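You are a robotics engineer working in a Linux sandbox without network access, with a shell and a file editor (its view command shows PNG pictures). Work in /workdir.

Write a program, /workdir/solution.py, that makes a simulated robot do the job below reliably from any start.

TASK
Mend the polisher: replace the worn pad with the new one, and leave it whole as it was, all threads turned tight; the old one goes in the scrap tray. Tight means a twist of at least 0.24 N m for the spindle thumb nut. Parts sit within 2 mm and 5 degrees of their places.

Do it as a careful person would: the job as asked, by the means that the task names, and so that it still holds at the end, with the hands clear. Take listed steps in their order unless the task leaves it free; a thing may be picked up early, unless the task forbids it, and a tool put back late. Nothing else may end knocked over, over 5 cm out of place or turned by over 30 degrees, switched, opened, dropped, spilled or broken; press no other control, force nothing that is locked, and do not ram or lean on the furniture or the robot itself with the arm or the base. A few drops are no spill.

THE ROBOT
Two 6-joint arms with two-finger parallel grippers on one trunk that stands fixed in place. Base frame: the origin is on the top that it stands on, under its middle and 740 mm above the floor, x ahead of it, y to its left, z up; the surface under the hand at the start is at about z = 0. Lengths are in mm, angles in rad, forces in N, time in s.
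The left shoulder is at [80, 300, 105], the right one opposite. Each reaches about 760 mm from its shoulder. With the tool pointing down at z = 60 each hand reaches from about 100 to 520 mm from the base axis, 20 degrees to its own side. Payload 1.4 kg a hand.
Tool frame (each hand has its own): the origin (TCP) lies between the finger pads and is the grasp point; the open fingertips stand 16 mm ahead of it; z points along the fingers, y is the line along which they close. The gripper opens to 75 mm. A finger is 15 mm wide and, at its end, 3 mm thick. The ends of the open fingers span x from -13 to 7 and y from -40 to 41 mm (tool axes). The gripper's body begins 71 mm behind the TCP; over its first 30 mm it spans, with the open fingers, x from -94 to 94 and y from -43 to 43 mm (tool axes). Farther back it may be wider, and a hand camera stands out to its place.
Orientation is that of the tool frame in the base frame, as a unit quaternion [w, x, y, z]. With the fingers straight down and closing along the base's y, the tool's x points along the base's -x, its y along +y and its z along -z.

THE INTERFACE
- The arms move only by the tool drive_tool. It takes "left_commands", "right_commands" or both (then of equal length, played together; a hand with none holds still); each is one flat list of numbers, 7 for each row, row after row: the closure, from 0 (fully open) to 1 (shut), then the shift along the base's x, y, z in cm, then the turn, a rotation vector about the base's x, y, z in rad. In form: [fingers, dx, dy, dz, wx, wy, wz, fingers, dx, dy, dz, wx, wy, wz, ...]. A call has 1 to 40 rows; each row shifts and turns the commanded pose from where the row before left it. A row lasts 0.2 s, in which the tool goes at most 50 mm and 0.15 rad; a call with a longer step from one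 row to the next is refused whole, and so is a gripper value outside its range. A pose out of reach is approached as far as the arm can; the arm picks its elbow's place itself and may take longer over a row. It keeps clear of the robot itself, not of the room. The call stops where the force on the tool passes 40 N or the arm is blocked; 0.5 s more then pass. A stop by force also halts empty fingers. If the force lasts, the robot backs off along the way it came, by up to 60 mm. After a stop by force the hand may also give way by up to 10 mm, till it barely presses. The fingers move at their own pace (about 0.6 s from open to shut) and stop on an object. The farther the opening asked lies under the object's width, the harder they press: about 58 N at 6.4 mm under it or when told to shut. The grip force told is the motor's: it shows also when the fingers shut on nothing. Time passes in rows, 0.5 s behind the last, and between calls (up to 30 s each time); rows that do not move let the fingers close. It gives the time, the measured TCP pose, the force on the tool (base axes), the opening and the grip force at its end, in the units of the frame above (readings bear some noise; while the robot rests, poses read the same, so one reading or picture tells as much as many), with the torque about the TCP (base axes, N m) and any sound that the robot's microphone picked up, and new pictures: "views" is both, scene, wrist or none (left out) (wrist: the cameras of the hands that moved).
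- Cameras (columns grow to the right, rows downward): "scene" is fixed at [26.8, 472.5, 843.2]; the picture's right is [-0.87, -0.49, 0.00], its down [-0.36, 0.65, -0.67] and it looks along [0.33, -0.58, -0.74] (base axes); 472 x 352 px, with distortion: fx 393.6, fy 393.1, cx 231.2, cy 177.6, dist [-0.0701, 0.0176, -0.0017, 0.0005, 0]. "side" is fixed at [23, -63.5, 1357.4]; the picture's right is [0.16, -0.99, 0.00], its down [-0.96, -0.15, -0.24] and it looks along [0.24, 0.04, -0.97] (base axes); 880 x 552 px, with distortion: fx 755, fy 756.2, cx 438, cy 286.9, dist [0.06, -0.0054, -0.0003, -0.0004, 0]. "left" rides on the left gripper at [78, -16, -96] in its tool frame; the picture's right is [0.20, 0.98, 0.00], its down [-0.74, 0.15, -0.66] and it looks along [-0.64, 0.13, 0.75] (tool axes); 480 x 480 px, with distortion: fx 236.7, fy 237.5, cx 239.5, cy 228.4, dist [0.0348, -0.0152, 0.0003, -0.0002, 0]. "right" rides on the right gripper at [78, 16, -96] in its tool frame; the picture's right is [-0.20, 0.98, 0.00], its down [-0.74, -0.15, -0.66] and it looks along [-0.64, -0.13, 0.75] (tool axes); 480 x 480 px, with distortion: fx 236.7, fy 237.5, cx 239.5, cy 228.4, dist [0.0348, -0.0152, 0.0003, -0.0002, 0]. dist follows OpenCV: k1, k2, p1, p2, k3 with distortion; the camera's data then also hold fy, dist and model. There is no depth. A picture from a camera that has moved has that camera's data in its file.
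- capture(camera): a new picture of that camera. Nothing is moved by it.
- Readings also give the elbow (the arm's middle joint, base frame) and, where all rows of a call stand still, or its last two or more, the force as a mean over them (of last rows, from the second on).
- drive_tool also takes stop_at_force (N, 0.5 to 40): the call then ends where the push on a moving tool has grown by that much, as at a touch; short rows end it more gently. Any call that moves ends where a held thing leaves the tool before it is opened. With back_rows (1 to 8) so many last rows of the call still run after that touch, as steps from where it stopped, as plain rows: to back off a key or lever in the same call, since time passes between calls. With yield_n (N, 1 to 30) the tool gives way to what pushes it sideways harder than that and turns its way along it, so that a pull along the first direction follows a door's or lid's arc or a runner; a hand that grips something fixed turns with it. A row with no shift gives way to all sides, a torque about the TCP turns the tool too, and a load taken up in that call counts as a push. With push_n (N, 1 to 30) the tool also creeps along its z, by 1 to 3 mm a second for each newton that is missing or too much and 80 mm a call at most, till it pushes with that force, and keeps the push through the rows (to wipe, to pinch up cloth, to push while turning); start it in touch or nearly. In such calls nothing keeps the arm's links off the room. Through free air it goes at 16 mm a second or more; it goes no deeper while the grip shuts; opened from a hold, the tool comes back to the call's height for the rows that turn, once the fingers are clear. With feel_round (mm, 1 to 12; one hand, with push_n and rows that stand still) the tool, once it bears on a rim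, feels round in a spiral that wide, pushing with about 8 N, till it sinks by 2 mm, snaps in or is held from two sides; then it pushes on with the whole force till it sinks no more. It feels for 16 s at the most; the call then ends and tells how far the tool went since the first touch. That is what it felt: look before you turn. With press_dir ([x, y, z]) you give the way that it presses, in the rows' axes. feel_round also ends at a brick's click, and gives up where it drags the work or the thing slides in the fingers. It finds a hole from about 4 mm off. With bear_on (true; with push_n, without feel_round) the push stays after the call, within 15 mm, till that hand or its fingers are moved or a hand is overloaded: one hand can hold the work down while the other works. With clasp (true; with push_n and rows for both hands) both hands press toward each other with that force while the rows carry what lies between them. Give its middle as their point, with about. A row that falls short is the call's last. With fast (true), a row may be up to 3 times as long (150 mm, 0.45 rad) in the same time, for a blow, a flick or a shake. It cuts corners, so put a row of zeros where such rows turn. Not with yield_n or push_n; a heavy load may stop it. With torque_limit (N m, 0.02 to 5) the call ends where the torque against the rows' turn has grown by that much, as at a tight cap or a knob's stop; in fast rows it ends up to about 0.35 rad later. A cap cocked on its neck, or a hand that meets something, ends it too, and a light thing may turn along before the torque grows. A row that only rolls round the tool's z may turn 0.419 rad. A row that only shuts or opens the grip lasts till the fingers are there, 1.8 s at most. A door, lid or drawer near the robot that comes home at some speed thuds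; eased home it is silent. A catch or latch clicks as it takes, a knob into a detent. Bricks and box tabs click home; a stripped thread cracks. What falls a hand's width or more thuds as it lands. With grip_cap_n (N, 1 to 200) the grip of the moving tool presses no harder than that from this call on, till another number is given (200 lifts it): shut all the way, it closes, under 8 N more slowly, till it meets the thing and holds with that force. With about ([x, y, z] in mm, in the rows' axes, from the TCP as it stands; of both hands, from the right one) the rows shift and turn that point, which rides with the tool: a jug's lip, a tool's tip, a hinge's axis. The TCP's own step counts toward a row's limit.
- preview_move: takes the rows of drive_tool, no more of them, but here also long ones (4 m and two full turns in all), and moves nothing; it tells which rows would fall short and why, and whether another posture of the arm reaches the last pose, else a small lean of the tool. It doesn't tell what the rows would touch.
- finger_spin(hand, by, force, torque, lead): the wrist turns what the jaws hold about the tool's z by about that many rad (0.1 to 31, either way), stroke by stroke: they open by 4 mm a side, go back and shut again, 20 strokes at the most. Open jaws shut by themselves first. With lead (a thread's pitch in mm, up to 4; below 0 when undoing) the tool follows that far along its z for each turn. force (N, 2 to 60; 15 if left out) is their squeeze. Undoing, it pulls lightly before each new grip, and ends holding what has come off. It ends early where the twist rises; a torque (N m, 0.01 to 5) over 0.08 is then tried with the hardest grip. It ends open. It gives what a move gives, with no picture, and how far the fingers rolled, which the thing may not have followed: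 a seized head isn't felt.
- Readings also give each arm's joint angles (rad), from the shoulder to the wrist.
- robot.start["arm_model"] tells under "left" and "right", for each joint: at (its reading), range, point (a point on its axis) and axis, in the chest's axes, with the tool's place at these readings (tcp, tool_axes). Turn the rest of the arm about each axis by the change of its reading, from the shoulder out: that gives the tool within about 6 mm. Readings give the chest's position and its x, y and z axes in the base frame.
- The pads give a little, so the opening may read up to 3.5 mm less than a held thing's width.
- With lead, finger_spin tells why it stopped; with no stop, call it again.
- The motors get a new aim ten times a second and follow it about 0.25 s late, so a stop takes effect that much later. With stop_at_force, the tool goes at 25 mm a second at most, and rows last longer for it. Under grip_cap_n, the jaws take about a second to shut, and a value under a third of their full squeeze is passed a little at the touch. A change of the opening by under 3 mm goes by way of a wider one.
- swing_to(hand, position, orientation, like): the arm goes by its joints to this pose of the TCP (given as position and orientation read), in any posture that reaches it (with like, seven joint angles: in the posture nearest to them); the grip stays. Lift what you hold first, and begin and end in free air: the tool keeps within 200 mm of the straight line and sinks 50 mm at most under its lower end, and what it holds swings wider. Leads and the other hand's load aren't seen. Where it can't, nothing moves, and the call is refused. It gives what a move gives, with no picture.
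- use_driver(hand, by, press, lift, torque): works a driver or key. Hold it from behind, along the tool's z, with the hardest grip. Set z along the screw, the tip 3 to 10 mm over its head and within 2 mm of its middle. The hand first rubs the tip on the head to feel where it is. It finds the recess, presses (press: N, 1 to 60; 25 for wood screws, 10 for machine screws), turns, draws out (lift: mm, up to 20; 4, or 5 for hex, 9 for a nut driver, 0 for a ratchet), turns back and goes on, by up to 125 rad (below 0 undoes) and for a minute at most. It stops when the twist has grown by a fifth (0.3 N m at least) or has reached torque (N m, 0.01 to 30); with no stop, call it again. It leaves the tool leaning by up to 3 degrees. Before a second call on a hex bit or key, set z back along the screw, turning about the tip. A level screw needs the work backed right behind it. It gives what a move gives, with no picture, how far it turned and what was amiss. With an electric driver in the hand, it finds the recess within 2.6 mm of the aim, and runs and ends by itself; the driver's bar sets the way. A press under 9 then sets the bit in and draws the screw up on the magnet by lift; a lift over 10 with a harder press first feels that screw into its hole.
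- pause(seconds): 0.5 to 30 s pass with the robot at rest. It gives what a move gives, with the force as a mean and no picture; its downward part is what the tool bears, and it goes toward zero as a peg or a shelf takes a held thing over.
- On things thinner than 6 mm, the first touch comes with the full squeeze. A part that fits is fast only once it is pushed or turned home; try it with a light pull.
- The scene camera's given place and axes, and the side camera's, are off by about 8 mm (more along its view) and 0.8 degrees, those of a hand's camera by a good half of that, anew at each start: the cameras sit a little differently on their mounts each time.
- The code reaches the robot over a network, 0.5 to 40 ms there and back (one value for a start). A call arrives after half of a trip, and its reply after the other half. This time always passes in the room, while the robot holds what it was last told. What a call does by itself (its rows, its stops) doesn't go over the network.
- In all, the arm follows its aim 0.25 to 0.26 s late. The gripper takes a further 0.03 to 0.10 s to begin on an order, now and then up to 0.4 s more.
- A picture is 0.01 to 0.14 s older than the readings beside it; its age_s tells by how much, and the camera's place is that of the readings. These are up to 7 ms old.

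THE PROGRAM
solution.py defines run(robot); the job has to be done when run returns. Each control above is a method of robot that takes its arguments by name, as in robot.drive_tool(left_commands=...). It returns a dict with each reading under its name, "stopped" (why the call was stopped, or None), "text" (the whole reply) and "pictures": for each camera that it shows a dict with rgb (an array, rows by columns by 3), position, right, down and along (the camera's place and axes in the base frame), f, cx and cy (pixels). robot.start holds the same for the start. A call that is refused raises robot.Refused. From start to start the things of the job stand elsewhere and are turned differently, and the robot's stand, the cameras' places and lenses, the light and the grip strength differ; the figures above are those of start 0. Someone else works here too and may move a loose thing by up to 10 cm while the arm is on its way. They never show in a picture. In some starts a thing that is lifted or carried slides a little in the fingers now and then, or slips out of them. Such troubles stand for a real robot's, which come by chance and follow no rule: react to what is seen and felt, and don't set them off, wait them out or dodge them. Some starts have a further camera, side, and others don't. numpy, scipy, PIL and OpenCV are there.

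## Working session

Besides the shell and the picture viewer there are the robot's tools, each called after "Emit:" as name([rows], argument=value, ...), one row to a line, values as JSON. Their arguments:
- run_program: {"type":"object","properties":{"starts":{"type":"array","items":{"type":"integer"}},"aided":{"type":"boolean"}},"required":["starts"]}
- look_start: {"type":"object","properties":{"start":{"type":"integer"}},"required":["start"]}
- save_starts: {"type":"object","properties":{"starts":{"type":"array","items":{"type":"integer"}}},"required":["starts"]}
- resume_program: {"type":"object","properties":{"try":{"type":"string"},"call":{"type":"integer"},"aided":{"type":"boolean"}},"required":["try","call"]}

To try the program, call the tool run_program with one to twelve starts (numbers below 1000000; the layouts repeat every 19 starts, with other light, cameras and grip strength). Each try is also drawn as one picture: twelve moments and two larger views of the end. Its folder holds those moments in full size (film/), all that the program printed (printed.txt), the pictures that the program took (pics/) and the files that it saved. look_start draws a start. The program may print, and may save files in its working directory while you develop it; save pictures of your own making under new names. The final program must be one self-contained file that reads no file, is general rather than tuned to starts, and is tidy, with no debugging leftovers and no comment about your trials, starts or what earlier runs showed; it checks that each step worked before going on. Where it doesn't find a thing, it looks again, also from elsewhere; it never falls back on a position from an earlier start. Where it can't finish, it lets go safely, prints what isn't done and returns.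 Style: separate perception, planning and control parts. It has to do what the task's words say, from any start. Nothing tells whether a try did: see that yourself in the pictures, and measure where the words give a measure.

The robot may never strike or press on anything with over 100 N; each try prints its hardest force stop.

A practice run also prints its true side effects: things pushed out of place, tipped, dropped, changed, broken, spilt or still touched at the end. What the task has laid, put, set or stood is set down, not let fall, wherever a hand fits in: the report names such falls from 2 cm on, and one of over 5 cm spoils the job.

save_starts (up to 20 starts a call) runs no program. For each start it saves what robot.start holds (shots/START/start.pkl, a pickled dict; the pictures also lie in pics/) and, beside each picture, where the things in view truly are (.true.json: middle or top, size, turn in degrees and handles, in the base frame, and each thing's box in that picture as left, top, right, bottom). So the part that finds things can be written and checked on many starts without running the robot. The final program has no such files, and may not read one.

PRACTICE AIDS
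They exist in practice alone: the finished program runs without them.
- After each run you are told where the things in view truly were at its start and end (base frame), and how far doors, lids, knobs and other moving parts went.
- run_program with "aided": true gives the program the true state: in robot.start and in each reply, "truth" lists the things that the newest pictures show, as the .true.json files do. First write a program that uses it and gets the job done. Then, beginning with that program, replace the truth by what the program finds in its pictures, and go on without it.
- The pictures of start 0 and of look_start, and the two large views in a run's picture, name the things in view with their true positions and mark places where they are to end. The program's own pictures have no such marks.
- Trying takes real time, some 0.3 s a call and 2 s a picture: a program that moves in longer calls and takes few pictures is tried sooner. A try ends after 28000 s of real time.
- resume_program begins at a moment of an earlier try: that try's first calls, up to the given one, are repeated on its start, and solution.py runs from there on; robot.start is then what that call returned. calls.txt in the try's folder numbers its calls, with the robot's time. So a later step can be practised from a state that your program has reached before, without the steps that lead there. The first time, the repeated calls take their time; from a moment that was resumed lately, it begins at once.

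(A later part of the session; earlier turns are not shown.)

```bash
cd /workdir && cat src/c_perception.py
```

```text
# =============================================================================
# Perception
# =============================================================================

Edges = namedtuple("Edges", "points tangents outwards cue sign")
Fit = namedtuple("Fit", "step information share")
merit_of = itemgetter(0)  # sightings are pairs of merit and place


class Picture:
    """A white-balanced picture with its lens, its camera's pose and a mask of what the gripper leaves open."""

    def __init__(self, data):
        rgb = data["rgb"].astype(np.float32)
        sample = rgb[::4, ::4].reshape(-1, 3)
        top = sample.max(1)
        grey = sample[(top > np.median(top)) & (top < 250) & (sample.min(1) > 0.7 * top)]
        self.rgb = rgb * (160 / np.median(grey, 0)) if len(grey) > 100 else rgb
        self.focal = np.array([data["f"], data.get("fy", data["f"])])
        self.centre = np.array([data["cx"], data["cy"]])
        self.lens = np.array(data.get("dist", np.zeros(5)), float)
        axes = np.array([data["right"], data["down"], data["along"]]).T
        self.camera = pose(data["position"], Rotation.from_matrix(axes).as_matrix())
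        self.open = np.pad(np.ones(np.subtract(rgb.shape[:2], 8), np.uint8), 4)

    @cached_property
    def smooth(self):
        return cv2.GaussianBlur(self.rgb, (0, 0), 0.8)

    @cached_property
    def cues(self):
        red, green, blue = cv2.split(self.rgb)
        return np.stack([green - (red + blue) / 2, red - blue, -self.rgb.max(2)], -1)

    @cached_property
    def grain(self):
        """The direction of edges as a doubled angle, fading where there is no edge."""
        smooth = cv2.GaussianBlur(np.log(self.rgb + 20), (0, 0), 1.5)
        down, right = np.gradient(smooth, axis=(0, 1))
        return ((right + 1j * down) ** 2).sum(2) / ((right ** 2 + down ** 2).sum(2) + 6e-4)

    def painted(self, paint):
        hue, saturation, value = cv2.split(cv2.cvtColor(self.smooth, cv2.COLOR_RGB2HSV))
        return ((np.abs((hue - paint.hue + 180) % 360 - 180) <= paint.hue_range)
                & (saturation >= paint.saturation[0]) & (saturation <= paint.saturation[1])
                & (value >= paint.value[0]) & (value <= paint.value[1]))

    def project(self, points):
        """Pixels of points given in the camera's frame."""
        depth = np.maximum(points[..., 2], 0.3 * length(points))
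        x, y = points[..., 0] / depth, points[..., 1] / depth
        k1, k2, p1, p2, k3 = self.lens
        r2 = x * x + y * y
        capped = np.minimum(r2, 2.5)
        gain = 1 + capped * (k1 + capped * (k2 + capped * k3))
        return np.stack([x * gain + 2 * p1 * x * y + p2 * (r2 + 2 * x * x),
                         y * gain + p1 * (r2 + 2 * y * y) + 2 * p2 * x * y], -1) * self.focal + self.centre

    def pixels(self, points):
        """Pixels of points given in the base frame."""
        return self.project(carry(inverse(self.camera), points))

    def read(self, layer, pixels):
        at = np.clip(np.rint(pixels), 0, np.array(layer.shape[1::-1]) - 1).astype(int)
        return layer[at[..., 1], at[..., 0]]

    def without(self, covers):
        """The open mask less the given convex point sets (in the camera's frame)."""
        hidden = np.zeros_like(self.open)
        for cover in covers:
            cv2.fillConvexPoly(hidden, cv2.convexHull(np.rint(self.project(cover)).astype(np.int32)), 1)
        return self.open * (1 - cv2.dilate(hidden, np.ones((5, 5), np.uint8)))

    def visible(self, edges, frame, covers=()):
        return select(edges, self.read(self.without(covers), self.project(carry(frame, edges.points))) > 0)

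    def trace(self, edges, frame):
        """Pixels of model edges and their outward normals in the picture."""
        points = carry(frame, edges.points)
        pixels = self.project(points)
        along = unit(self.project(points + 0.1 * edges.tangents @ frame[:3, :3].T) - pixels)
        normals = along[:, ::-1] * [1, -1]
        out = self.project(points + 0.1 * edges.outwards @ frame[:3, :3].T) - pixels
        return pixels, normals * np.where((normals * out).sum(1) < 0, -1, 1)[:, None]

    def search(self, edges, pixels, normals, reach):
        """How far along each normal the real edge lies, and how plain it is."""
        steps = np.arange(-reach - 2, reach + 2.01, 0.5)
        across = np.array([-1.2, 0, 1.2])[:, None, None, None] * (normals[:, ::-1] * [1, -1])[:, None]
        where = (pixels[:, None] + steps[:, None] * normals[:, None] + across).astype(np.float32)
        colours = cv2.remap(self.rgb, where.reshape(-1, len(steps), 2), None, cv2.INTER_LINEAR,
                            borderMode=cv2.BORDER_REPLICATE).reshape(3, len(pixels), len(steps), 3).mean(0)
        colours = np.concatenate([colours, colours.max(2, keepdims=True)], 2)
        red, green, blue, top = np.moveaxis(-2 * gaussian_filter1d(colours, 1.5, axis=1, order=1), 2, 0)
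        slopes = np.stack([green - (red + blue) / 2, red - blue, -top, np.sqrt((red ** 2 + green ** 2 + blue ** 2) / 3)])
        rows = np.arange(len(pixels))
        slope = slopes[edges.cue, rows] * edges.sign[:, None]
        peaks = (slope[:, 1:-1] >= slope[:, :-2]) & (slope[:, 1:-1] > slope[:, 2:]) & (np.abs(steps[1:-1]) <= reach)
        merit = peaks * slope[:, 1:-1] * np.exp(-0.5 * (steps[1:-1] / reach) ** 2)
        best = merit.argmax(1) + 1
        a, b, c = (slope[rows, best + k] for k in (-1, 0, 1))
        offsets = steps[best] + 0.25 * (a - c) / np.minimum(a - 2 * b + c, -1e-6)
        found = merit.max(1) > 2.5
        return np.where(found, offsets, 0), found * np.minimum(b / 8, 1)


# ---- Outline models; `frame` is always the thing's pose in the camera's frame ----

def edges_of(points, tangents, outwards, cue, sign=1):
    ones = np.ones((len(points), 1))
    return Edges(points, tangents * ones, outwards * ones, np.full(len(points), cue), np.full(len(points), sign))


def join(groups):
    return Edges(*(np.concatenate(field) for field in zip(*groups)))


def select(edges, keep):
    return Edges(*(field[keep] for field in edges))


def eye_of(frame):
    return inverse(frame)[:3, 3]


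def ring_edges(radius, z, cue, sign=1, count=48):
    out = circle(count)
    return edges_of(out * radius + UP * z, np.cross(UP, out), out, cue, sign)


def part_outline(part, eye, foot=0.0):
    """Silhouette of a round part whose foot is at the given height."""
    line = np.array([(0, 0), *part.profile, (0, part.height)], float) + [0, foot]
    faces = unit(np.diff(line, axis=0))[:, ::-1] * [1, -1]
    groups = []
    for k, (radius, z) in enumerate(line[1:-1]):
        ring = ring_edges(radius, z, part.cue)
        lower, upper = (ring.outwards * face[0] + UP * face[1] for face in faces[k:k + 2])
        sight = eye - ring.points
        groups.append(select(ring._replace(outwards=lower + upper), (sight * lower).sum(1) * (sight * upper).sum(1) < 0))
    for low, high, face in zip(line[1:-2], line[2:-1], faces[1:-1]):
        cosine = (low @ face - eye[2] * face[1]) / (face[0] * length(eye[:2]) + 1e-9)
        if abs(cosine) < 1:
            share = np.linspace(0, 1, int(length(high - low) / 3) + 2)[1:-1, None]
            for side in (-1, 1):
                out = rotation(UP * (bearing(eye) + side * np.arccos(cosine)))[:, 0]
                a, b = out * low[0] + UP * low[1], out * high[0] + UP * high[1]
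                groups.append(edges_of(a + share * (b - a), unit(b - a), out * face[0] + UP * face[1], part.cue))
    return join(groups)


def part_points(part, foot=0.0):
    return np.vstack([circle(24) * radius + UP * (z + foot) for radius, z in part.profile])


def housing_outline(eye):
    """The far edges of the housing's top and the near rim of its collar."""
    groups = []
    inner = HOUSING.half[0] - HOUSING_ROUND
    for out in circle(4):
        if eye @ out < HOUSING.half[0] - 3:
            along = np.cross(UP, out)
            axis = out * inner + UP * (HOUSING.top - HOUSING_ROUND)
            sight = eye - axis - along * (eye @ along)
            sine = HOUSING_ROUND / length(sight)
            normal = unit(sight) * sine + np.cross(along, unit(sight)) * np.sqrt(1 - sine ** 2)
            points = axis + normal * HOUSING_ROUND + np.outer(np.linspace(-inner, inner, 24), along)
            groups.append(edges_of(points, along, normal, GREEN))
    collar = ring_edges(COLLAR_RADIUS, HOUSING.top, GREEN, -1, 64)
    return join(groups + [select(collar, collar.outwards @ unit(eye * FLAT) > -0.2)])


def finger_outline(width):
    groups = []
    for side in (-1, 1):
        corners = (FINGER + [0, width / 2, 0]) * [1, side, 1]
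        outs = np.array([(-1, 0, 1), (0, -side, 0.5), (1, 0, 1), (0, side, 0), (0, side, 0)])
        for a, b, out, count in zip(corners, corners[1:], outs, (12, 8, 5, 12, 6)):
            groups.append(edges_of(a + np.outer(np.linspace(0.2, 0.8, count), b - a), unit(b - a), out, DARK))
    return join(groups)


def gripper_covers(width):
    """Convex pieces of the gripper that its own camera sees, in the tool's frame."""
    tip = np.vstack([FINGER[:5], (5.5, 0, -11)])
    root = np.vstack([FINGER[[0, 4, 5]], (-75, 0, -58), (5.6, 0, -58), (5.6, 30, -58)])
    fingers = [(piece + [0, width / 2, 0]) * [1, side, 1] for side in (-1, 1) for piece in (tip, root)]
    return fingers + [grid([-100, 6], [-68, 68], [-58, -110])]


# ---- Fitting and finding ----

def fit_outline(picture, outline, place, prior, start, reaches):
    """Find the step with which outline(place(step)) lies on the picture's edges; prior is its covariance."""
    step, stiffness = np.array(start, float), np.linalg.inv(prior)
    probes = np.diag([1e-2] * 3 + [1e-4] * 3)
    for reach in reaches:
        frame = place(step)
        edges = outline(frame)
        if len(edges.points) < 12:
            return Fit(np.zeros(6), np.zeros((6, 6)), 0.0)
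        pixels, normals = picture.trace(edges, frame)
        offsets, strength = picture.search(edges, pixels, normals, reach)
        slopes = np.stack([((picture.project(carry(place(step + probe), edges.points)) - pixels) * normals).sum(1)
                           / probe.sum() for probe in probes], 1)
        change, scale = np.zeros(6), max(0.4, reach / 6)
        for k in range(8):
            misses = offsets - slopes @ change
            weights = strength / (1 + (misses / (scale * max(1, 4 - k))) ** 2) / (2 * scale) ** 2
            information = slopes.T @ (slopes * weights[:, None])
            change = np.linalg.solve(information + stiffness, slopes.T @ (weights * offsets) - stiffness @ step)
        step = step + change
    return Fit(step, information, np.mean((np.abs(misses) < 0.9) & (strength > 0)))


def shift_scores(picture, edges, frame, shifts):
    """How well the edges match the picture when shifted by each of the given numbers of pixels."""
    pixels, normals = picture.trace(edges, frame)
    inside, outside = (picture.read(picture.cues, pixels + side * 2.5 * normals + shifts[:, None]) for side in (-1, 1))
    contrast = (inside - outside)[:, np.arange(len(pixels)), edges.cue] * edges.sign
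    return np.clip(contrast / 25, -1, 1).mean(1)


def fit_mount(pictures, widths, stated):
    """The camera's true pose in the tool's frame, from the outline of the fingers in its pictures."""
    outlines = [finger_outline(width) for width in widths]
    shifts = grid(around(27, 1.5), around(27, 1.5))
    depths = around(15, 3)
    scores = [sum(shift_scores(picture, edges, inverse(stated @ pose(UP * depth)), shifts)
                  for picture, edges in zip(pictures, outlines)) for depth in depths]
    row, column = np.unravel_index(np.argmax(scores), np.shape(scores))
    aside = -shifts[column] * carry(inverse(stated), FINGERTIP)[2] / pictures[0].focal
    start = np.r_[stated[:3, :3] @ np.r_[aside, depths[row]], 0, 0, 0]
    prior = spread(5, 5, 5, 0.008, 0.008, 0.008)
    fits = [fit_outline(picture, lambda frame, edges=edges: edges, lambda step: inverse(nudge(stated, step)),
                        prior, start, (5, 3, 2, 2)) for picture, edges in zip(pictures, outlines)]
    steps = [fit.step for fit in fits if fit.share >= max(other.share for other in fits) - 0.08]
    return nudge(stated, np.mean(steps, 0))


def block_scores(picture, paint, block, places):
    """How well a box's silhouette bounds the painted pixels, for rows of x, y, yaw."""
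    turns = places[:, 2:] + np.arange(4) * np.pi / 2
    out = np.stack([np.cos(turns), np.sin(turns), 0 * turns], -1)
    half = np.tile(block.half, 2)
    middles = (places * FLAT)[:, None] + out * half[:, None]
    far = ((picture.camera[:3, 3] - middles) * out).sum(-1) < 0
    along = np.cross(UP, out) * np.roll(half, 1)[:, None]
    points = (middles + UP * block.top * far[..., None]) + np.multiply.outer(np.linspace(-0.8, 0.8, 7), along)
    score = 0
    for gap in (3, 9):
        inner, outer = picture.pixels(points - gap * out), picture.pixels(points + gap * out)
        seen = picture.read(picture.open, inner) * picture.read(picture.open, outer)
        score = score + ((picture.read(paint, inner) * 1.0 - picture.read(paint, outer)) * seen).mean((0, 2)) / 2
    return score


def find_blocks(picture, block):
    """Candidates (score, [x, y, yaw]) for a box that stands on the table."""
    paint = picture.painted(block.paint)
    xs, ys = np.arange(30, 620, 4.0), np.arange(-520, 460, 4.0)
    cells = grid(xs, ys, [block.top / 2])
    pixels = picture.pixels(cells)
    plan = (picture.read(paint, pixels) * picture.read(picture.open, pixels)).reshape(len(xs), len(ys))
    count, labels = cv2.connectedComponents(cv2.morphologyEx(plan, cv2.MORPH_OPEN, np.ones((3, 3), np.uint8)))
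    found = []
    for label in range(1, count):
        blob = cells[labels.ravel() == label]
        if len(blob) * 16 > 0.8 * np.prod(block.half):
            place = blob.mean(0) * FLAT
            for reach, pitch, turn, notch in ((48, 6, 1.5, 0.2), (6, 2, 0.16, 0.04)):
                places = place + grid(around(reach, pitch), around(reach, pitch), around(turn, notch))
                scores = block_scores(picture, paint, block, places)
                place = places[scores.argmax()]
            found.append((scores.max(), place))
    return found


def best_block(block, pictures):
    """A box's place in the picture that shows it best, or None; drawings of it on the shelf lie farther off."""
    boxes = ([box for box in find_blocks(picture, block) if merit_of(box) > 0.25] for picture in pictures)
    found = [min(seen, key=lambda box: box[1][0]) for seen in boxes if seen]
    return max(found, key=merit_of, default=(0, None))[1]


def align_camera(picture, polisher):
    """Shift a fixed camera so that it sees the polisher at the given place."""
    gaps = [(polisher - place) * FLAT for _, place in find_blocks(picture, HOUSING)]
    picture.camera[:3, 3] += min([gap for gap in gaps if length(gap) < 60], key=length, default=0)


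def ring_pixels(picture, feet, radius, z):
    return picture.pixels(feet[:, None] + circle(10) * radius + UP * z)


def rim_scores(picture, part, feet, axes=np.eye(3)):
    """How well edges run along the part's lower and upper rim, point by point, and where its side is in view."""
    scores = []
    for radius, z in part.profile[len(part.profile) // 2 - 1:][:2]:
        pixels = picture.pixels(feet[:, None] + (circle(20) * radius + UP * z) @ axes.T)
        tangent = unit(np.roll(pixels, 1, 1) - np.roll(pixels, -1, 1)) @ [1, 1j]
        along = -(picture.read(picture.grain, pixels) * np.conj(tangent) ** 2).real
        scores.append(along * picture.read(picture.open, pixels))
    return *scores, (picture.camera[:3, 3] - feet) @ axes @ circle(20).T >= part.radius


def part_scores(picture, part, feet):
    """How much the picture looks like the part standing with its foot at each of the given points."""
    lower, upper, side_seen = rim_scores(picture, part, feet)
    scores = np.where(side_seen & (part is not FLANGE), lower, upper).mean(1)
    face = ring_pixels(picture, feet, 0.6 * part.radius, part.height)
    if part in (FLANGE, NUT) and feet[:, 2].max() < NEW_PAD.seat:
        scores = grey_part_scores(picture, part, feet, scores)
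    return scores * picture.read(picture.painted(part.paint), face).mean(1)


def grey_part_scores(picture, part, feet, outline_scores):
    """The nut is far darker than what it lies on. The flange is a little bluer than the table, with a dark bore."""
    bore, face, beside = (picture.read(picture.smooth, ring_pixels(picture, feet, radius, z)) + 10 for radius, z
                          in ((2, part.height), (0.6 * part.radius, part.height), (part.radius + 12, 0)))
    shade = np.median(face.max(2), 1) / np.percentile(beside.max(2), 60, axis=1)
    if part is NUT:
        return outline_scores * np.interp(shade, (0.55, 0.7), (1, 0))
    blue = np.median(face[..., 2] / face[..., 0], 1) / np.median(beside[..., 2] / beside[..., 0], 1)
    tint = np.where(feet[:, 2] > BOARD_TOP, 1, np.interp(blue, (1, 1.035), (0.55, 1)))
    return ((0.4 + 0.6 * outline_scores) * np.interp(shade, (0.45, 0.6), (0, 1)) * tint
            * np.interp(face.max(2).min(1) / bore.max(2).mean(1), (1, 1.35), (0, 1)))


def fit_part(picture, part, frame, prior, reaches):
    """Fit a round part near the pose `frame` (in the base frame); the step is in the part's own axes.

    A flange that lies on something shows only its face plainly.
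    """
    def outline(seen):
        groups = [part_outline(part, eye_of(seen)), ring_edges(BORE_RADIUS, part.height, ANY, count=10)]
        if part is FLANGE and frame[2, 3] < SPINDLE_TIP - 10 and frame[2, 2] > 0.9:
            groups = [ring_edges(part.radius, part.height, ANY), ring_edges(BORE_RADIUS, part.height, DARK, count=24)]
        elif part is FLANGE:
            rim = ring_edges(part.radius - 0.5, part.height, ANY)
            groups.append(select(rim, rim.outwards @ unit(eye_of(seen) * FLAT) > 0.5))
        return picture.visible(join(groups), seen)

    seen = inverse(picture.camera) @ frame
    fit = fit_outline(picture, outline, lambda step: seen @ nudge(np.eye(4), step), prior, np.zeros(6), reaches)
    return frame @ nudge(np.eye(4), fit.step), fit.share


def find_part(picture, part, feet, aside, upward):
    """Merit and foot of the part if it stands within about `aside` and `upward` of one of the given points."""
    feet = feet[picture.read(picture.open, picture.pixels(feet + UP * part.height)) > 0]
    scores = part_scores(picture, part, feet) if len(feet) else np.zeros(1)
    best = (0.0, None)
    for _ in range(3):
        if scores.max() < 0.35:
            break
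        foot, score = feet[scores.argmax()], scores.max()
        tilt = 0.15 if foot[2] == ON_COLLAR else 0.015
        frame, share = fit_part(picture, part, pose(foot), spread(aside, aside, upward, tilt, tilt, 0.001), (4, 3, 2, 2))
        best = max(best, (score * share, frame[:3, 3]), key=merit_of)
        scores[length(feet - foot) < part.radius] = 0
    return best


def find_leaning(picture, part, supports):
    """Merit and pose of the part if it leans or stands on its edge over one of the given points."""
    candidates = []
    for tilt, heading in grid([1.05, np.pi / 2], np.arange(24) * np.pi / 12):
        axes = rotation(UP * heading) @ rotation([0, tilt, 0])
        feet = supports + UP * part.radius * np.sin(tilt) - FLAT * axes[:, 2] * part.height / 2
        facing = unit(picture.camera[:3, 3] - feet) @ axes[:, 2] > 0.2
        feet = feet[facing & (picture.read(picture.open, picture.pixels(feet)) > 0)]
        if len(feet):
            lower, upper, side_seen = rim_scores(picture, part, feet, axes)
            scores = (upper + lower * side_seen).sum(1) / (1 + side_seen).sum(1)
            candidates.append((scores.max(), pose(feet[scores.argmax()], axes)))
    best = (0.0, None)
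    for score, frame in sorted(candidates, key=merit_of)[-6:]:
        frame, share = fit_part(picture, part, frame, spread(3, 3, 3, 0.2, 0.2, 0.001), (4, 3, 2, 2))
        best = max(best, (score * share, frame), key=merit_of)
    return best


def confirmed_pose(part, pictures, frames):
    """Of the given poses, the one that several pictures bear out best, or None."""
    prior, best = spread(1.5, 1.5, 1.5, 0.05, 0.05, 0.001), (0.71, None)
    for frame in frames:
        shares = sorted(fit_part(picture, part, frame, prior, (4, 3, 2, 2))[1] for picture in pictures)
        best = max(best, (np.mean(shares[-5:]), frame), key=merit_of)
    return best[1]


def looks_bare(picture, spots, radius):
    """Whether the table is seen, with nothing on it, all around each spot."""
    offsets = grid(around(radius, 5), around(radius, 5), [0])
    pixels = picture.pixels(spots[:, None] + offsets[length(offsets) <= radius])
    plain = picture.painted(TABLE_PAINT) & (np.abs(picture.grain) < 0.75) & (picture.open > 0)
    return picture.read(plain, pixels).mean(1) > 0.98
```

```bash
cd /workdir && cat src/e_planning.py
```

```text
# =============================================================================
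# Planning
# =============================================================================

Solid = namedtuple("Solid", "frame half radius top wall")
Pick = namedtuple("Pick", "cost side hold yaw")
Stroke = namedtuple("Stroke", "cost side hold yaws")

SIDES = ("right", "left")
TILTS = (0.0, 0.1, 0.2, 0.32, 0.45, 0.6)
CARRY_HEIGHT, LOOK_HEIGHT = 127.0, 160.0
CRAMPED = 10.0  # the cost of a posture with next to no room
RUN_UP = np.array([0.018, -0.02, -0.035, 0.035, 0.035, 0.035])
BENCH_MIDDLE = np.array([260.0, 0.0, 0.0])
SHELF_TOP, LEAFLET_LEAN, SHOULDER_ZONE = 170.0, 0.73, 135.0
LOW_THINGS = ("board", NUT.name, FLANGE.name)  # they don't keep the fingers from what lies beside them

HAND_POINTS = np.vstack([
    grid(np.linspace(-100, 6, 8), np.linspace(-68, 68, 10), [-58]),
    grid([-100, -47, 6], [-68, 0, 68], [-80]),
    circle(8) * 33 + [-44, 0, -115],
    grid([20, 45], [-12, 12], [-95]),
    grid([68, 87, 106], [-32, -11, 11, 32], [-88, -126]),
])
WRIST_POINTS = np.vstack([circle(8)[:, [2, 0, 1]] * 33 + [x, 0, -165] for x in (-135, -90)])


def finger_points(width):
    """Points on the open fingers and on the way that their tips take in closing."""
    corners = np.vstack([FINGER[[1, 3, 4, 5]], (-20, 4, 0), (-41, 6, -25), (-60, 12, -45), (5.5, 14, -26)])
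    between = FINGER[2] + grid([0], np.linspace(-0.37, 0.37, 7) * width, [0])
    return np.vstack([between] + [(corners + [0, width / 2, 0]) * [1, side, 1] for side in (-1, 1)])


def opening_for(part):
    return min(FULL_OPENING, 2 * part.radius + 22)


def hold_for(tilt, rise):
    """A part's pose in the tool's frame, with the fingers pointing outward by tilt and ending rise above its foot."""
    axes = rotation([0, -tilt, 0]) @ np.diag([-1.0, 1.0, -1.0])
    corner = (FINGER_END[1, 0] - FINGERTIP[0]) * np.sin(tilt)
    return inverse(pose(UP * (rise + corner) - axes @ FINGERTIP, axes))


def tool_for(hold, foot, yaw):
    return upright(foot, yaw) @ inverse(hold)


def at_height(foot, height):
    return foot * FLAT + UP * height


def leaning_foot(part, frame):
    """About where the lowest point of a leaning part is, taken right under its middle."""
    return part.middle(frame) - UP * part.radius


class Room:
    """What the hands keep clear of. The shelf may begin right behind the farthest thing of the job."""

    def __init__(self, bases):
        self.solids, self.depths = {}, {}
        self.put("trunk foot", (0, 0, 0), radius=58, top=85)
        self.put("trunk", (0, 0, 0), radius=32, top=1000)
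        for side, base in bases.items():
            self.put(f"{side} shoulder", base, radius=55, top=300)

    def put(self, name, position, yaw=0.0, half=(0, 0), radius=0, top=0, wall=0):
        """A rounded box that stands on the table; with wall, only a band that far to each side of its outline."""
        self.solids[name] = Solid(inverse(upright(position * FLAT, yaw)), np.array(half), radius, top, wall)

    def note_depth(self, name, depth):
        self.depths[name] = depth

    @property
    def shelf(self):
        return max([330.0, *self.depths.values()])

    def distances(self, points, without=()):
        """How far each point is from the nearest obstacle."""
        nearest = self.shelf + LEAFLET_LEAN * np.maximum(points[..., 2] - SHELF_TOP, 0) - points[..., 0]
        for name, solid in self.solids.items():
            if name not in without:
                excess = np.abs(carry(solid.frame, points)[..., :2]) - solid.half
                aside = length(np.maximum(excess, 0)) + np.minimum(excess.max(-1), 0) - solid.radius
                aside, above = np.abs(aside) - solid.wall if solid.wall else aside, points[..., 2] - solid.top
                gap = np.hypot(np.maximum(aside, 0), np.maximum(above, 0)) + np.minimum(np.maximum(aside, above), 0)
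                nearest = np.minimum(nearest, gap)
        return nearest

    def hides(self, name, point, eye):
        """Whether something other than the named solid stands between a point and an eye."""
        ray = point + np.outer(np.arange(25, length(eye - point), 5), unit(eye - point))
        return self.distances(ray, (name,)).min() < 6


class Planner:
    """Chooses hands, postures and paths that keep within the joints' ranges and clear of the room."""

    def __init__(self, tracker):
        self.tracker = tracker
        self.room = Room({side: chain.base for side, chain in tracker.chains.items()})
        self.barred = []

    def bar(self, tool):
        """Keep a hand from coming down like this again."""
        if not self.at_spindle(tool[:3, 3]):
            self.barred.append(tool)

    def is_barred(self, tool):
        steps = (step_between(tool, other) for other in self.barred)
        return any(length(step[:2]) < 18 and length(step[3:]) < 0.28 for step in steps)

    def joints(self, side, frames):
        return self.tracker.chains[side].backward(np.array(frames))

    def slack(self, side, angles):
        """How far the joints are from their nearest stop; the elbow also keeps away from being straight."""
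        low, high = self.tracker.chains[side].limits.T
        read = angles - self.tracker.offsets(side)
        return np.nan_to_num(np.minimum(read - low - [0, 0, 0.25, 0, 0, 0], high - read), nan=-1).min(-1)

    def clearance(self, side, angles, near_points, without=()):
        """Least distance from the room of the hand, the wrist and the given points (fingers, load) of the tool."""
        chain = self.tracker.chains[side]
        tools, wrists = (chain.forward(np.nan_to_num(angles) * [1, 1, 1, 1, 1, roll])[0] for roll in (1, 0))
        hand, wrist, near = (points @ frames[..., :3, :3].swapaxes(-1, -2) + frames[..., None, :3, 3] for frames, points
                             in ((tools, HAND_POINTS), (wrists, WRIST_POINTS), (tools, near_points)))
        body = np.concatenate([hand, wrist], -2)
        return np.minimum(np.minimum(self.room.distances(body), body[..., 2]).min(-1),
                          self.room.distances(near, without).min(-1))

    def costs(self, side, hold, foot, yaws, width, without=()):
        """For each yaw, the cost of moving straight up and down over a foot; infinite where it can't be done."""
        top = max(CARRY_HEIGHT, foot[2])
        heights = np.linspace(foot[2], top, 2 + int((top - foot[2]) / 30))
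        angles = self.joints(side, [tool_for(hold, at_height(foot, z), yaw) for yaw in yaws for z in heights])
        angles = angles.reshape(len(yaws), len(heights), 6)
        slack = self.slack(side, angles).min(1)
        costs = np.full(len(yaws), np.inf)
        able = (slack > 0.02) & [not self.is_barred(tool_for(hold, foot, yaw)) for yaw in yaws]
        if able.any():
            gap, slack = self.clearance(side, angles[able], finger_points(width), without).min(1), slack[able]
            costs[able] = (3 * np.maximum(1 - gap / 25, 0) ** 2 + np.maximum(1 - slack / 0.2, 0) ** 2
                           + 0.15 * np.abs(angles[able, 0, 5]) + CRAMPED * ((gap < 5) | (slack < 0.05))
                           + np.where(gap < 1, np.inf, 0))
        return costs

    def cost(self, side, hold, part, foot, yaw):
        """The cost of taking a part from a place."""
        return self.costs(side, hold, foot, [yaw], opening_for(part), self.touched(part, foot))[0]

    def yaws(self, side, foot, pitch):
        return bearing(foot - self.tracker.chains[side].base) + around(2.05, pitch)

    def best_yaw(self, side, hold, foot, width, without=()):
        yaws = self.yaws(side, foot, 0.2)
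        costs = self.costs(side, hold, foot, yaws, width, without)
        return costs.min(), yaws[costs.argmin()]

    def best_goal(self, side, hold, part, goals):
        """Cost, foot and yaw for the best of the goals; earlier ones are preferred."""
        best = (np.inf, None, None)
        for rank, goal in enumerate(goals):
            if 0.1 * rank < best[0] - 0.2:
                cost, yaw = self.best_yaw(side, hold, goal, 2 * part.radius + 10, self.touched(part, goal))
                best = min(best, (cost + 0.1 * rank, goal, yaw), key=lambda option: option[0])
        return best

    def at_spindle(self, point):
        return length((point - self.tracker.polisher()[:3, 3]) * FLAT) < 25

    def touched(self, part, foot):
        """The solids that the fingers are meant to come close to when they hold the part there."""
        if self.at_spindle(foot):
            return part.name, "stack"
        return part.name, HOUSING.name if foot[2] > HOUSING.top - 10 else "board"

    def pick(self, part, source, goals, limit=np.inf):
        """The best hand, hold and yaw for taking a part from its place to one of the goals, or None."""
        best = Pick(limit, None, None, None)
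        for tilt in TILTS if goals else ():
            for side in SIDES:
                hold, cost = hold_for(tilt, part.grip), 3.5 * tilt
                if cost < best.cost:
                    pick_cost, yaw = self.best_yaw(side, hold, source, opening_for(part), self.touched(part, source))
                    if cost + pick_cost < best.cost:
                        cost += pick_cost + self.best_goal(side, hold, part, goals)[0]
                        best = Pick(cost, side, hold, yaw) if cost < best.cost else best
        return best if best.side else None

    def tip_over(self, part, frame):
        """How to take a leaning part by its level diameter, and the hold that then brings it nearest to lying flat."""
        foot, axis, rise = leaning_foot(part, frame), frame[:3, 2], part.radius - 8
        best, least = (None, None), np.inf
        for side, tilt, turn, new_tilt in itertools.product(SIDES, TILTS, (0, np.pi), (TILTS[0], TILTS[-1])):
            hold, yaw = hold_for(tilt, rise), bearing(axis) + turn
            flatness = abs(np.cos(np.arccos(axis[2]) + np.cos(turn) * (tilt - new_tilt)))
            cost = tilt + 12 * max(0.55 - flatness, 0)
            cost += self.cost(side, hold, part, foot, yaw) if cost < least else 0
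            if cost < least:
                best, least = (Pick(cost, side, hold, yaw), hold_for(new_tilt, rise)), cost
        return best

    def stroke(self, spots):
        """The hand, hold and range of yaw with which the nut is turned best, or None.

        A hold with which the nut can also be laid on one of the spots is preferred.
        """
        foot = at_height(self.tracker.polisher()[:3, 3], NUT.seat)
        options = []
        for side in SIDES:
            yaws = self.yaws(side, foot, 0.1)
            for tilt in TILTS:
                hold = hold_for(tilt, NUT.grip)
                able = self.costs(side, hold, foot, yaws, opening_for(NUT), ("stack",)) < 1.8
                bounds = np.flatnonzero(np.diff(np.r_[0, able, 0])).reshape(-1, 2)
                options += [Stroke(3 * tilt + 6 / (yaws[end - 1] - yaws[first]), side, hold, yaws[first:end])
                            for first, end in bounds if end - first > 5]
        options.sort(key=lambda option: option.cost)
        roomy = (option for option in options if self.best_goal(option.side, option.hold, NUT, spots)[0] < CRAMPED)
        return next(itertools.chain(roomy, options), None)

    def rest(self, side):
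        """The tool's pose when the arm is drawn back out of the way."""
        base = self.tracker.chains[side].base
        return tool_for(hold_for(0.5, 0), base + (175, np.sign(base[1]) * 25, LOOK_HEIGHT), np.sign(base[1]) * 0.14)

    def viewpoint(self, side, spot, turn=0.0):
        """A pose high above the things from which the hand's camera sees the spot, or None."""
        base = self.tracker.chains[side].base
        away = (spot - base) * FLAT
        for short in (0, 40, 80, 120, 160, 200, -40, -80, -120):
            for tilt in (0.3, 0.45):
                foot, hold = at_height(spot - short * unit(away), LOOK_HEIGHT), hold_for(tilt, 0)
                yaw = bearing(away) + turn
                if self.costs(side, hold, foot, [yaw], FULL_OPENING)[0] < 0.6:
                    return tool_for(hold, foot, yaw)
        return None

    def line(self, side, first, last):
        """Joint angles along a straight line of the tool."""
        step = step_between(first, last)
        return self.joints(side, [nudge(first, step * share) for share in np.linspace(0, 1, 3 + int(length(step) / 12))])

    def run_up(self, side, first, last):
        """Joint angles up to a place just above a pose, and from there down to it.

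        At the spindle each joint comes from its usual side, so that friction and play repeat themselves.
        Elsewhere the hand comes straight down, as room may be short.
        """
        if self.at_spindle(last[:3, 3]):
            start, end = self.joints(side, [first, last])
            return np.linspace(start, end + RUN_UP, 5), np.linspace(end + RUN_UP, end, 3)
        high, low = raised(last, max(first[2, 3] - last[2, 3], 12)), raised(last, 12)
        return np.vstack([self.line(side, first, high), self.line(side, high, low)]), self.line(side, low, last)

    def swing(self, side, first, last, near_points):
        """Joint angles from one raised posture to another, drawn in on the way as far as the room asks."""
        middle = (first + last) / 2
        tucked = np.r_[middle[0], self.joints(side, [self.rest(side)])[0, 1:5], middle[5]]
        share = np.linspace(0, 1, 25)[:, None]
        paths = [first + share * (last - first) + 4 * share * (1 - share) * pull * (tucked - middle)
                 for pull in (0, 0.15, 0.3, 0.5, 0.75, 1)]
        gaps = self.clearance(side, np.array(paths), near_points)
        wanted = min(14, gaps[0, 0] - 1, gaps[0, -1] - 1)
        return paths[np.minimum(gaps.min(1), wanted).argmax()]

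    def free_spots(self, part, pictures, middle):
        """Places on bare table. Those come first that are near the middle and leave a falling part room to roll."""
        spots = grid(np.arange(60, self.room.shelf - 45, 15.0), np.arange(-450, 451, 15.0), [0.0])
        spots = spots[(self.beyond_shoulders(spots) > 25) & (self.room.distances(spots) > part.radius + 18)]
        spots = spots[np.any([looks_bare(picture, spots, part.radius + 14) for picture in pictures], 0)]
        crowding = np.maximum(part.radius + 50 - self.room.distances(spots), 0)
        from_edges = np.minimum(spots[:, 0], 560 - np.abs(spots[:, 1]))
        margins = [from_edges, self.beyond_shoulders(spots), self.room.distances(spots, LOW_THINGS)]
        risk = np.exp(-np.array(margins) / 45).sum(0) * (1200 if part is FLANGE else 250)
        chosen = []
        for spot in spots[np.argsort(length(spots - middle * FLAT) + 3 * crowding + risk)]:
            if len(chosen) < 20 and all(length(spot - other) > 35 for other in chosen):
                chosen.append(spot)
        return chosen

    def beyond_shoulders(self, spots):
        """How far each spot is from the zones at the shoulders into which no hand gets."""
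        return np.min([length(spots - chain.base) for chain in self.tracker.chains.values()], 0) - SHOULDER_ZONE
```

```bash
cd /workdir && cat src/f_control.py
```

```text
# =============================================================================
# Control
# =============================================================================

class Mishap(Exception):
    """A step went wrong in a way that a fresh look and another attempt may mend."""

    patience = 3  # how often the same thing may go wrong


class Slip(Mishap):
    """A part has left the fingers."""

    patience = 8

    def __init__(self, part, place):
        super().__init__(f"the {part.name} slipped out of the fingers")
        self.part, self.place = part, place


class Blocked(Mishap):
    """A hand has met something on its way."""


class Astray(Mishap):
    """The polisher has to be found anew."""


class Unfinished(Exception):
    """The job can't be taken any further."""


class Arm:
    """Moves one hand by true poses: paths of joint angles become rows of commands."""

    GRIP_FORCE = 30

    def __init__(self, robot, planner, side):
        self.robot, self.planner, self.tracker, self.side = robot, planner, planner.tracker, side
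        self.chain = self.tracker.chains[side]
        self.reading = robot.start
        self.closure = 0.0
        self.load = self.hold = self.aim = None

    @property
    def pose(self):
        return self.tracker.tool(self.side)

    @property
    def width(self):
        return self.reading[f"{self.side}_width"]

    @property
    def foot(self):
        """Where the foot of the held part is."""
        return (self.pose @ self.hold)[:3, 3]

    @property
    def aimed(self):
        """The pose that the hand strives for: its own, unless it bears on something."""
        return self.pose if self.aim is None else self.aim

    @property
    def lowest(self):
        """Height of the load's foot, or else of the fingertips."""
        return self.foot[2] if self.load else carry(self.pose, FINGER_END)[:, 2].min()

    @property
    def twist(self):
        """The torque with which the hand turns clockwise, as seen from above."""
        return self.reading[f"{self.side}_moment"][2]

    def grips(self, part):
        return abs(self.width + 0.7 - 2 * part.radius) < 2.2

    def drive(self, steps, closure=None, **options):
        """Play rows of [shift, turn]; fail on a stop that wasn't asked for and on a lost load."""
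        self.closure = self.closure if closure is None else closure
        rows = [[self.closure, *step[:3] / 10, *step[3:]] for step in np.array(steps, float)]
        for first in range(0, len(rows), 40):
            commands = {f"{self.side}_commands": [float(value) for value in np.ravel(rows[first:first + 40])]}
            try:
                self.reading = self.robot.drive_tool(**commands, **options)
            except self.robot.Refused as refusal:
                self.aim = None
                raise Mishap(f"a move was refused: {refusal}") from refusal
            self.tracker.note(self.reading)
            if self.load and self.width < 2 * self.load.radius - 5:
                slip, self.load, self.aim = Slip(self.load, self.foot), None, None
                raise slip
            if self.reading["stopped"]:
                self.aim = None
                if "torque" in self.reading["stopped"]:
                    return
                raise Blocked(f"the {self.side} arm was stopped ({self.reading['stopped']})")

    def rows(self, path, shift=42.0, turn=0.14):
        """Rows that follow a path of true joint angles, easing in and out, at most shift and turn a row."""
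        if np.isnan(path).any():
            raise Mishap(f"the {self.side} arm doesn't reach that far")
        read = path - self.tracker.offsets(self.side)
        frames = self.chain.forward(read)[0]
        steps = np.array([step_between(a, b) for a, b in zip(frames, frames[1:])])
        covered = np.r_[0, np.cumsum(np.maximum(length(steps[:, :3]) / shift, length(steps[:, 3:]) / turn) + 1e-9)]
        count = int(np.ceil(covered[-1] + 1.35))
        pace = np.minimum(1, np.minimum(0.6 + np.arange(count), 0.3 + 0.4 * np.arange(count)[::-1]))
        marks = np.r_[0, np.cumsum(pace)] / pace.sum() * covered[-1]
        frames = self.chain.forward(np.stack([np.interp(marks, covered, joint) for joint in read.T], 1))[0]
        return [step_between(a, b) for a, b in zip(frames, frames[1:])]

    def move(self, target, shift=42.0, bearing_on=False):
        """Go straight to a pose. A hand that bears on something keeps striving for it."""
        rows = self.rows(self.planner.line(self.side, self.aimed, target), shift)
        self.aim = target if bearing_on else None
        self.drive(rows)

    def settle(self, target, tolerance=0.6, tries=3):
        """Come to a pose from above, again and again till the hand is near enough."""
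        for _ in range(tries):
            way_there, last_bit = self.planner.run_up(self.side, self.aimed, target)
            self.aim = None
            self.drive(self.rows(way_there, 28.0) + self.rows(last_bit, 9.0))
            if self.pose[2, 3] - target[2, 3] > 7:
                self.aim = target
                raise Blocked(f"something is in the way of the {self.side} hand")
            if self.miss(target) < tolerance:
                return

    def miss(self, target):
        step = step_between(self.pose, target)
        return length(step * [1, 1, 0.6, 40, 40, 15])

    def rise(self):
        """Go straight up till fingertips and load clear everything. A load that sticks on the spindle is let go."""
        if self.lowest < CARRY_HEIGHT - 4:
            target = raised(self.aimed, self.pose[2, 3] - self.aimed[2, 3] + CARRY_HEIGHT - self.lowest)
            self.move(target)
            if self.load and self.lowest < SPINDLE_TIP - 2 and self.planner.at_spindle(self.foot):
                part, self.aim = self.load, target
                self.move(self.pose, bearing_on=True)
                self.open(opening_for(part))
                raise Mishap(f"the {part.name} is stuck")

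    def swing(self, target):
        """Go from one raised pose to another."""
        near = finger_points(self.width)
        if self.load:
            near = np.vstack([near, carry(self.hold, part_points(self.load))])
        first, last = self.planner.joints(self.side, [self.aimed, target])
        self.aim = None
        self.drive(self.rows(self.planner.swing(self.side, first, last, near)))

    def press_down(self, depth):
        """Aim lower by depth; how much of it the hand was kept from going."""
        target = raised(self.aimed, -depth)
        self.move(target, 6.0, bearing_on=True)
        return self.pose[2, 3] - target[2, 3]

    def touch_down(self, height):
        """Lower the hand till it bears lightly on something at about the given height; whether it found that."""
        lag = self.press_down(self.lowest - height + 4)
        while lag < 2.8 and self.lowest > height - 8:
            lag = self.press_down(3)
        if lag > 3.5:
            self.press_down(2 - lag)
        return lag >= 2.8

    def slide_down(self, height):
        """Push the load down to the given height, never hard; whether it got there."""
        while self.lowest > height + 16:
            if self.press_down(14) > 9:
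                return False
        self.touch_down(height)
        if self.lowest > height + 3:
            self.press_down(6)
        return self.lowest < height + 4

    def pull(self):
        """Pull up lightly; whether the hand came up. If it didn't, the pull is taken back."""
        before, level = self.pose, self.aimed
        self.move(raised(level, self.pose[2, 3] - level[2, 3] + 13), bearing_on=True)
        if self.pose[2, 3] - before[2, 3] > 5:
            return True
        self.move(level, bearing_on=True)
        return False

    def turn(self, path, pace, **options):
        """Follow a path of joint angles with at most pace (rad) a row, and keep striving for its end."""
        rows = self.rows(np.vstack([self.planner.joints(self.side, [self.aimed]), path]), turn=pace)
        self.aim = self.chain.forward(path[-1])[0]
        self.drive(rows, fast=pace > 0.15, **options)

    def open(self, width=FULL_OPENING):
        self.load = None
        if abs(self.width - width) > 2:
            self.drive([np.zeros(6)], 1 - width / FULL_OPENING)

    def shut_on(self, part, force=GRIP_FORCE, tries=1):
        """Grip the part. If the fingers meet the wider thing under it, they try again a little higher."""
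        for left in reversed(range(tries)):
            self.drive([np.zeros(6)], 1.0, grip_cap_n=force)
            if self.grips(part):
                return True
            too_wide = self.width > 2 * part.radius
            self.open(opening_for(part))
            if not (left and too_wide):
                break
            self.settle(raised(self.pose, 2.5), tries=1)
        return False

    def picture(self):
        """A picture from the hand's camera, placed by the tracker, with the gripper masked."""
        picture = Picture(self.robot.capture(camera=self.side)["pictures"][self.side])
        mount = self.tracker.mounts[self.side]
        picture.open = picture.without([carry(inverse(mount), cover) for cover in gripper_covers(self.width)])
        picture.camera = self.pose @ mount
        return picture


class Hands:
    """Both arms. One works at a time while the other is drawn back."""

    def __init__(self, robot, planner):
        self.planner = planner
        self.arms = {side: Arm(robot, planner, side) for side in SIDES}
        self.working = self.arms[SIDES[0]]

    def use(self, side):
        if self.working.side != side:
            self.withdraw()
        self.working = self.arms[side]
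        return self.working

    def withdraw(self):
        self.working.rise()
        self.working.swing(self.planner.rest(self.working.side))

    def hover(self, hold, foot, yaw):
        self.working.rise()
        self.working.swing(tool_for(hold, at_height(foot, CARRY_HEIGHT), yaw))
```

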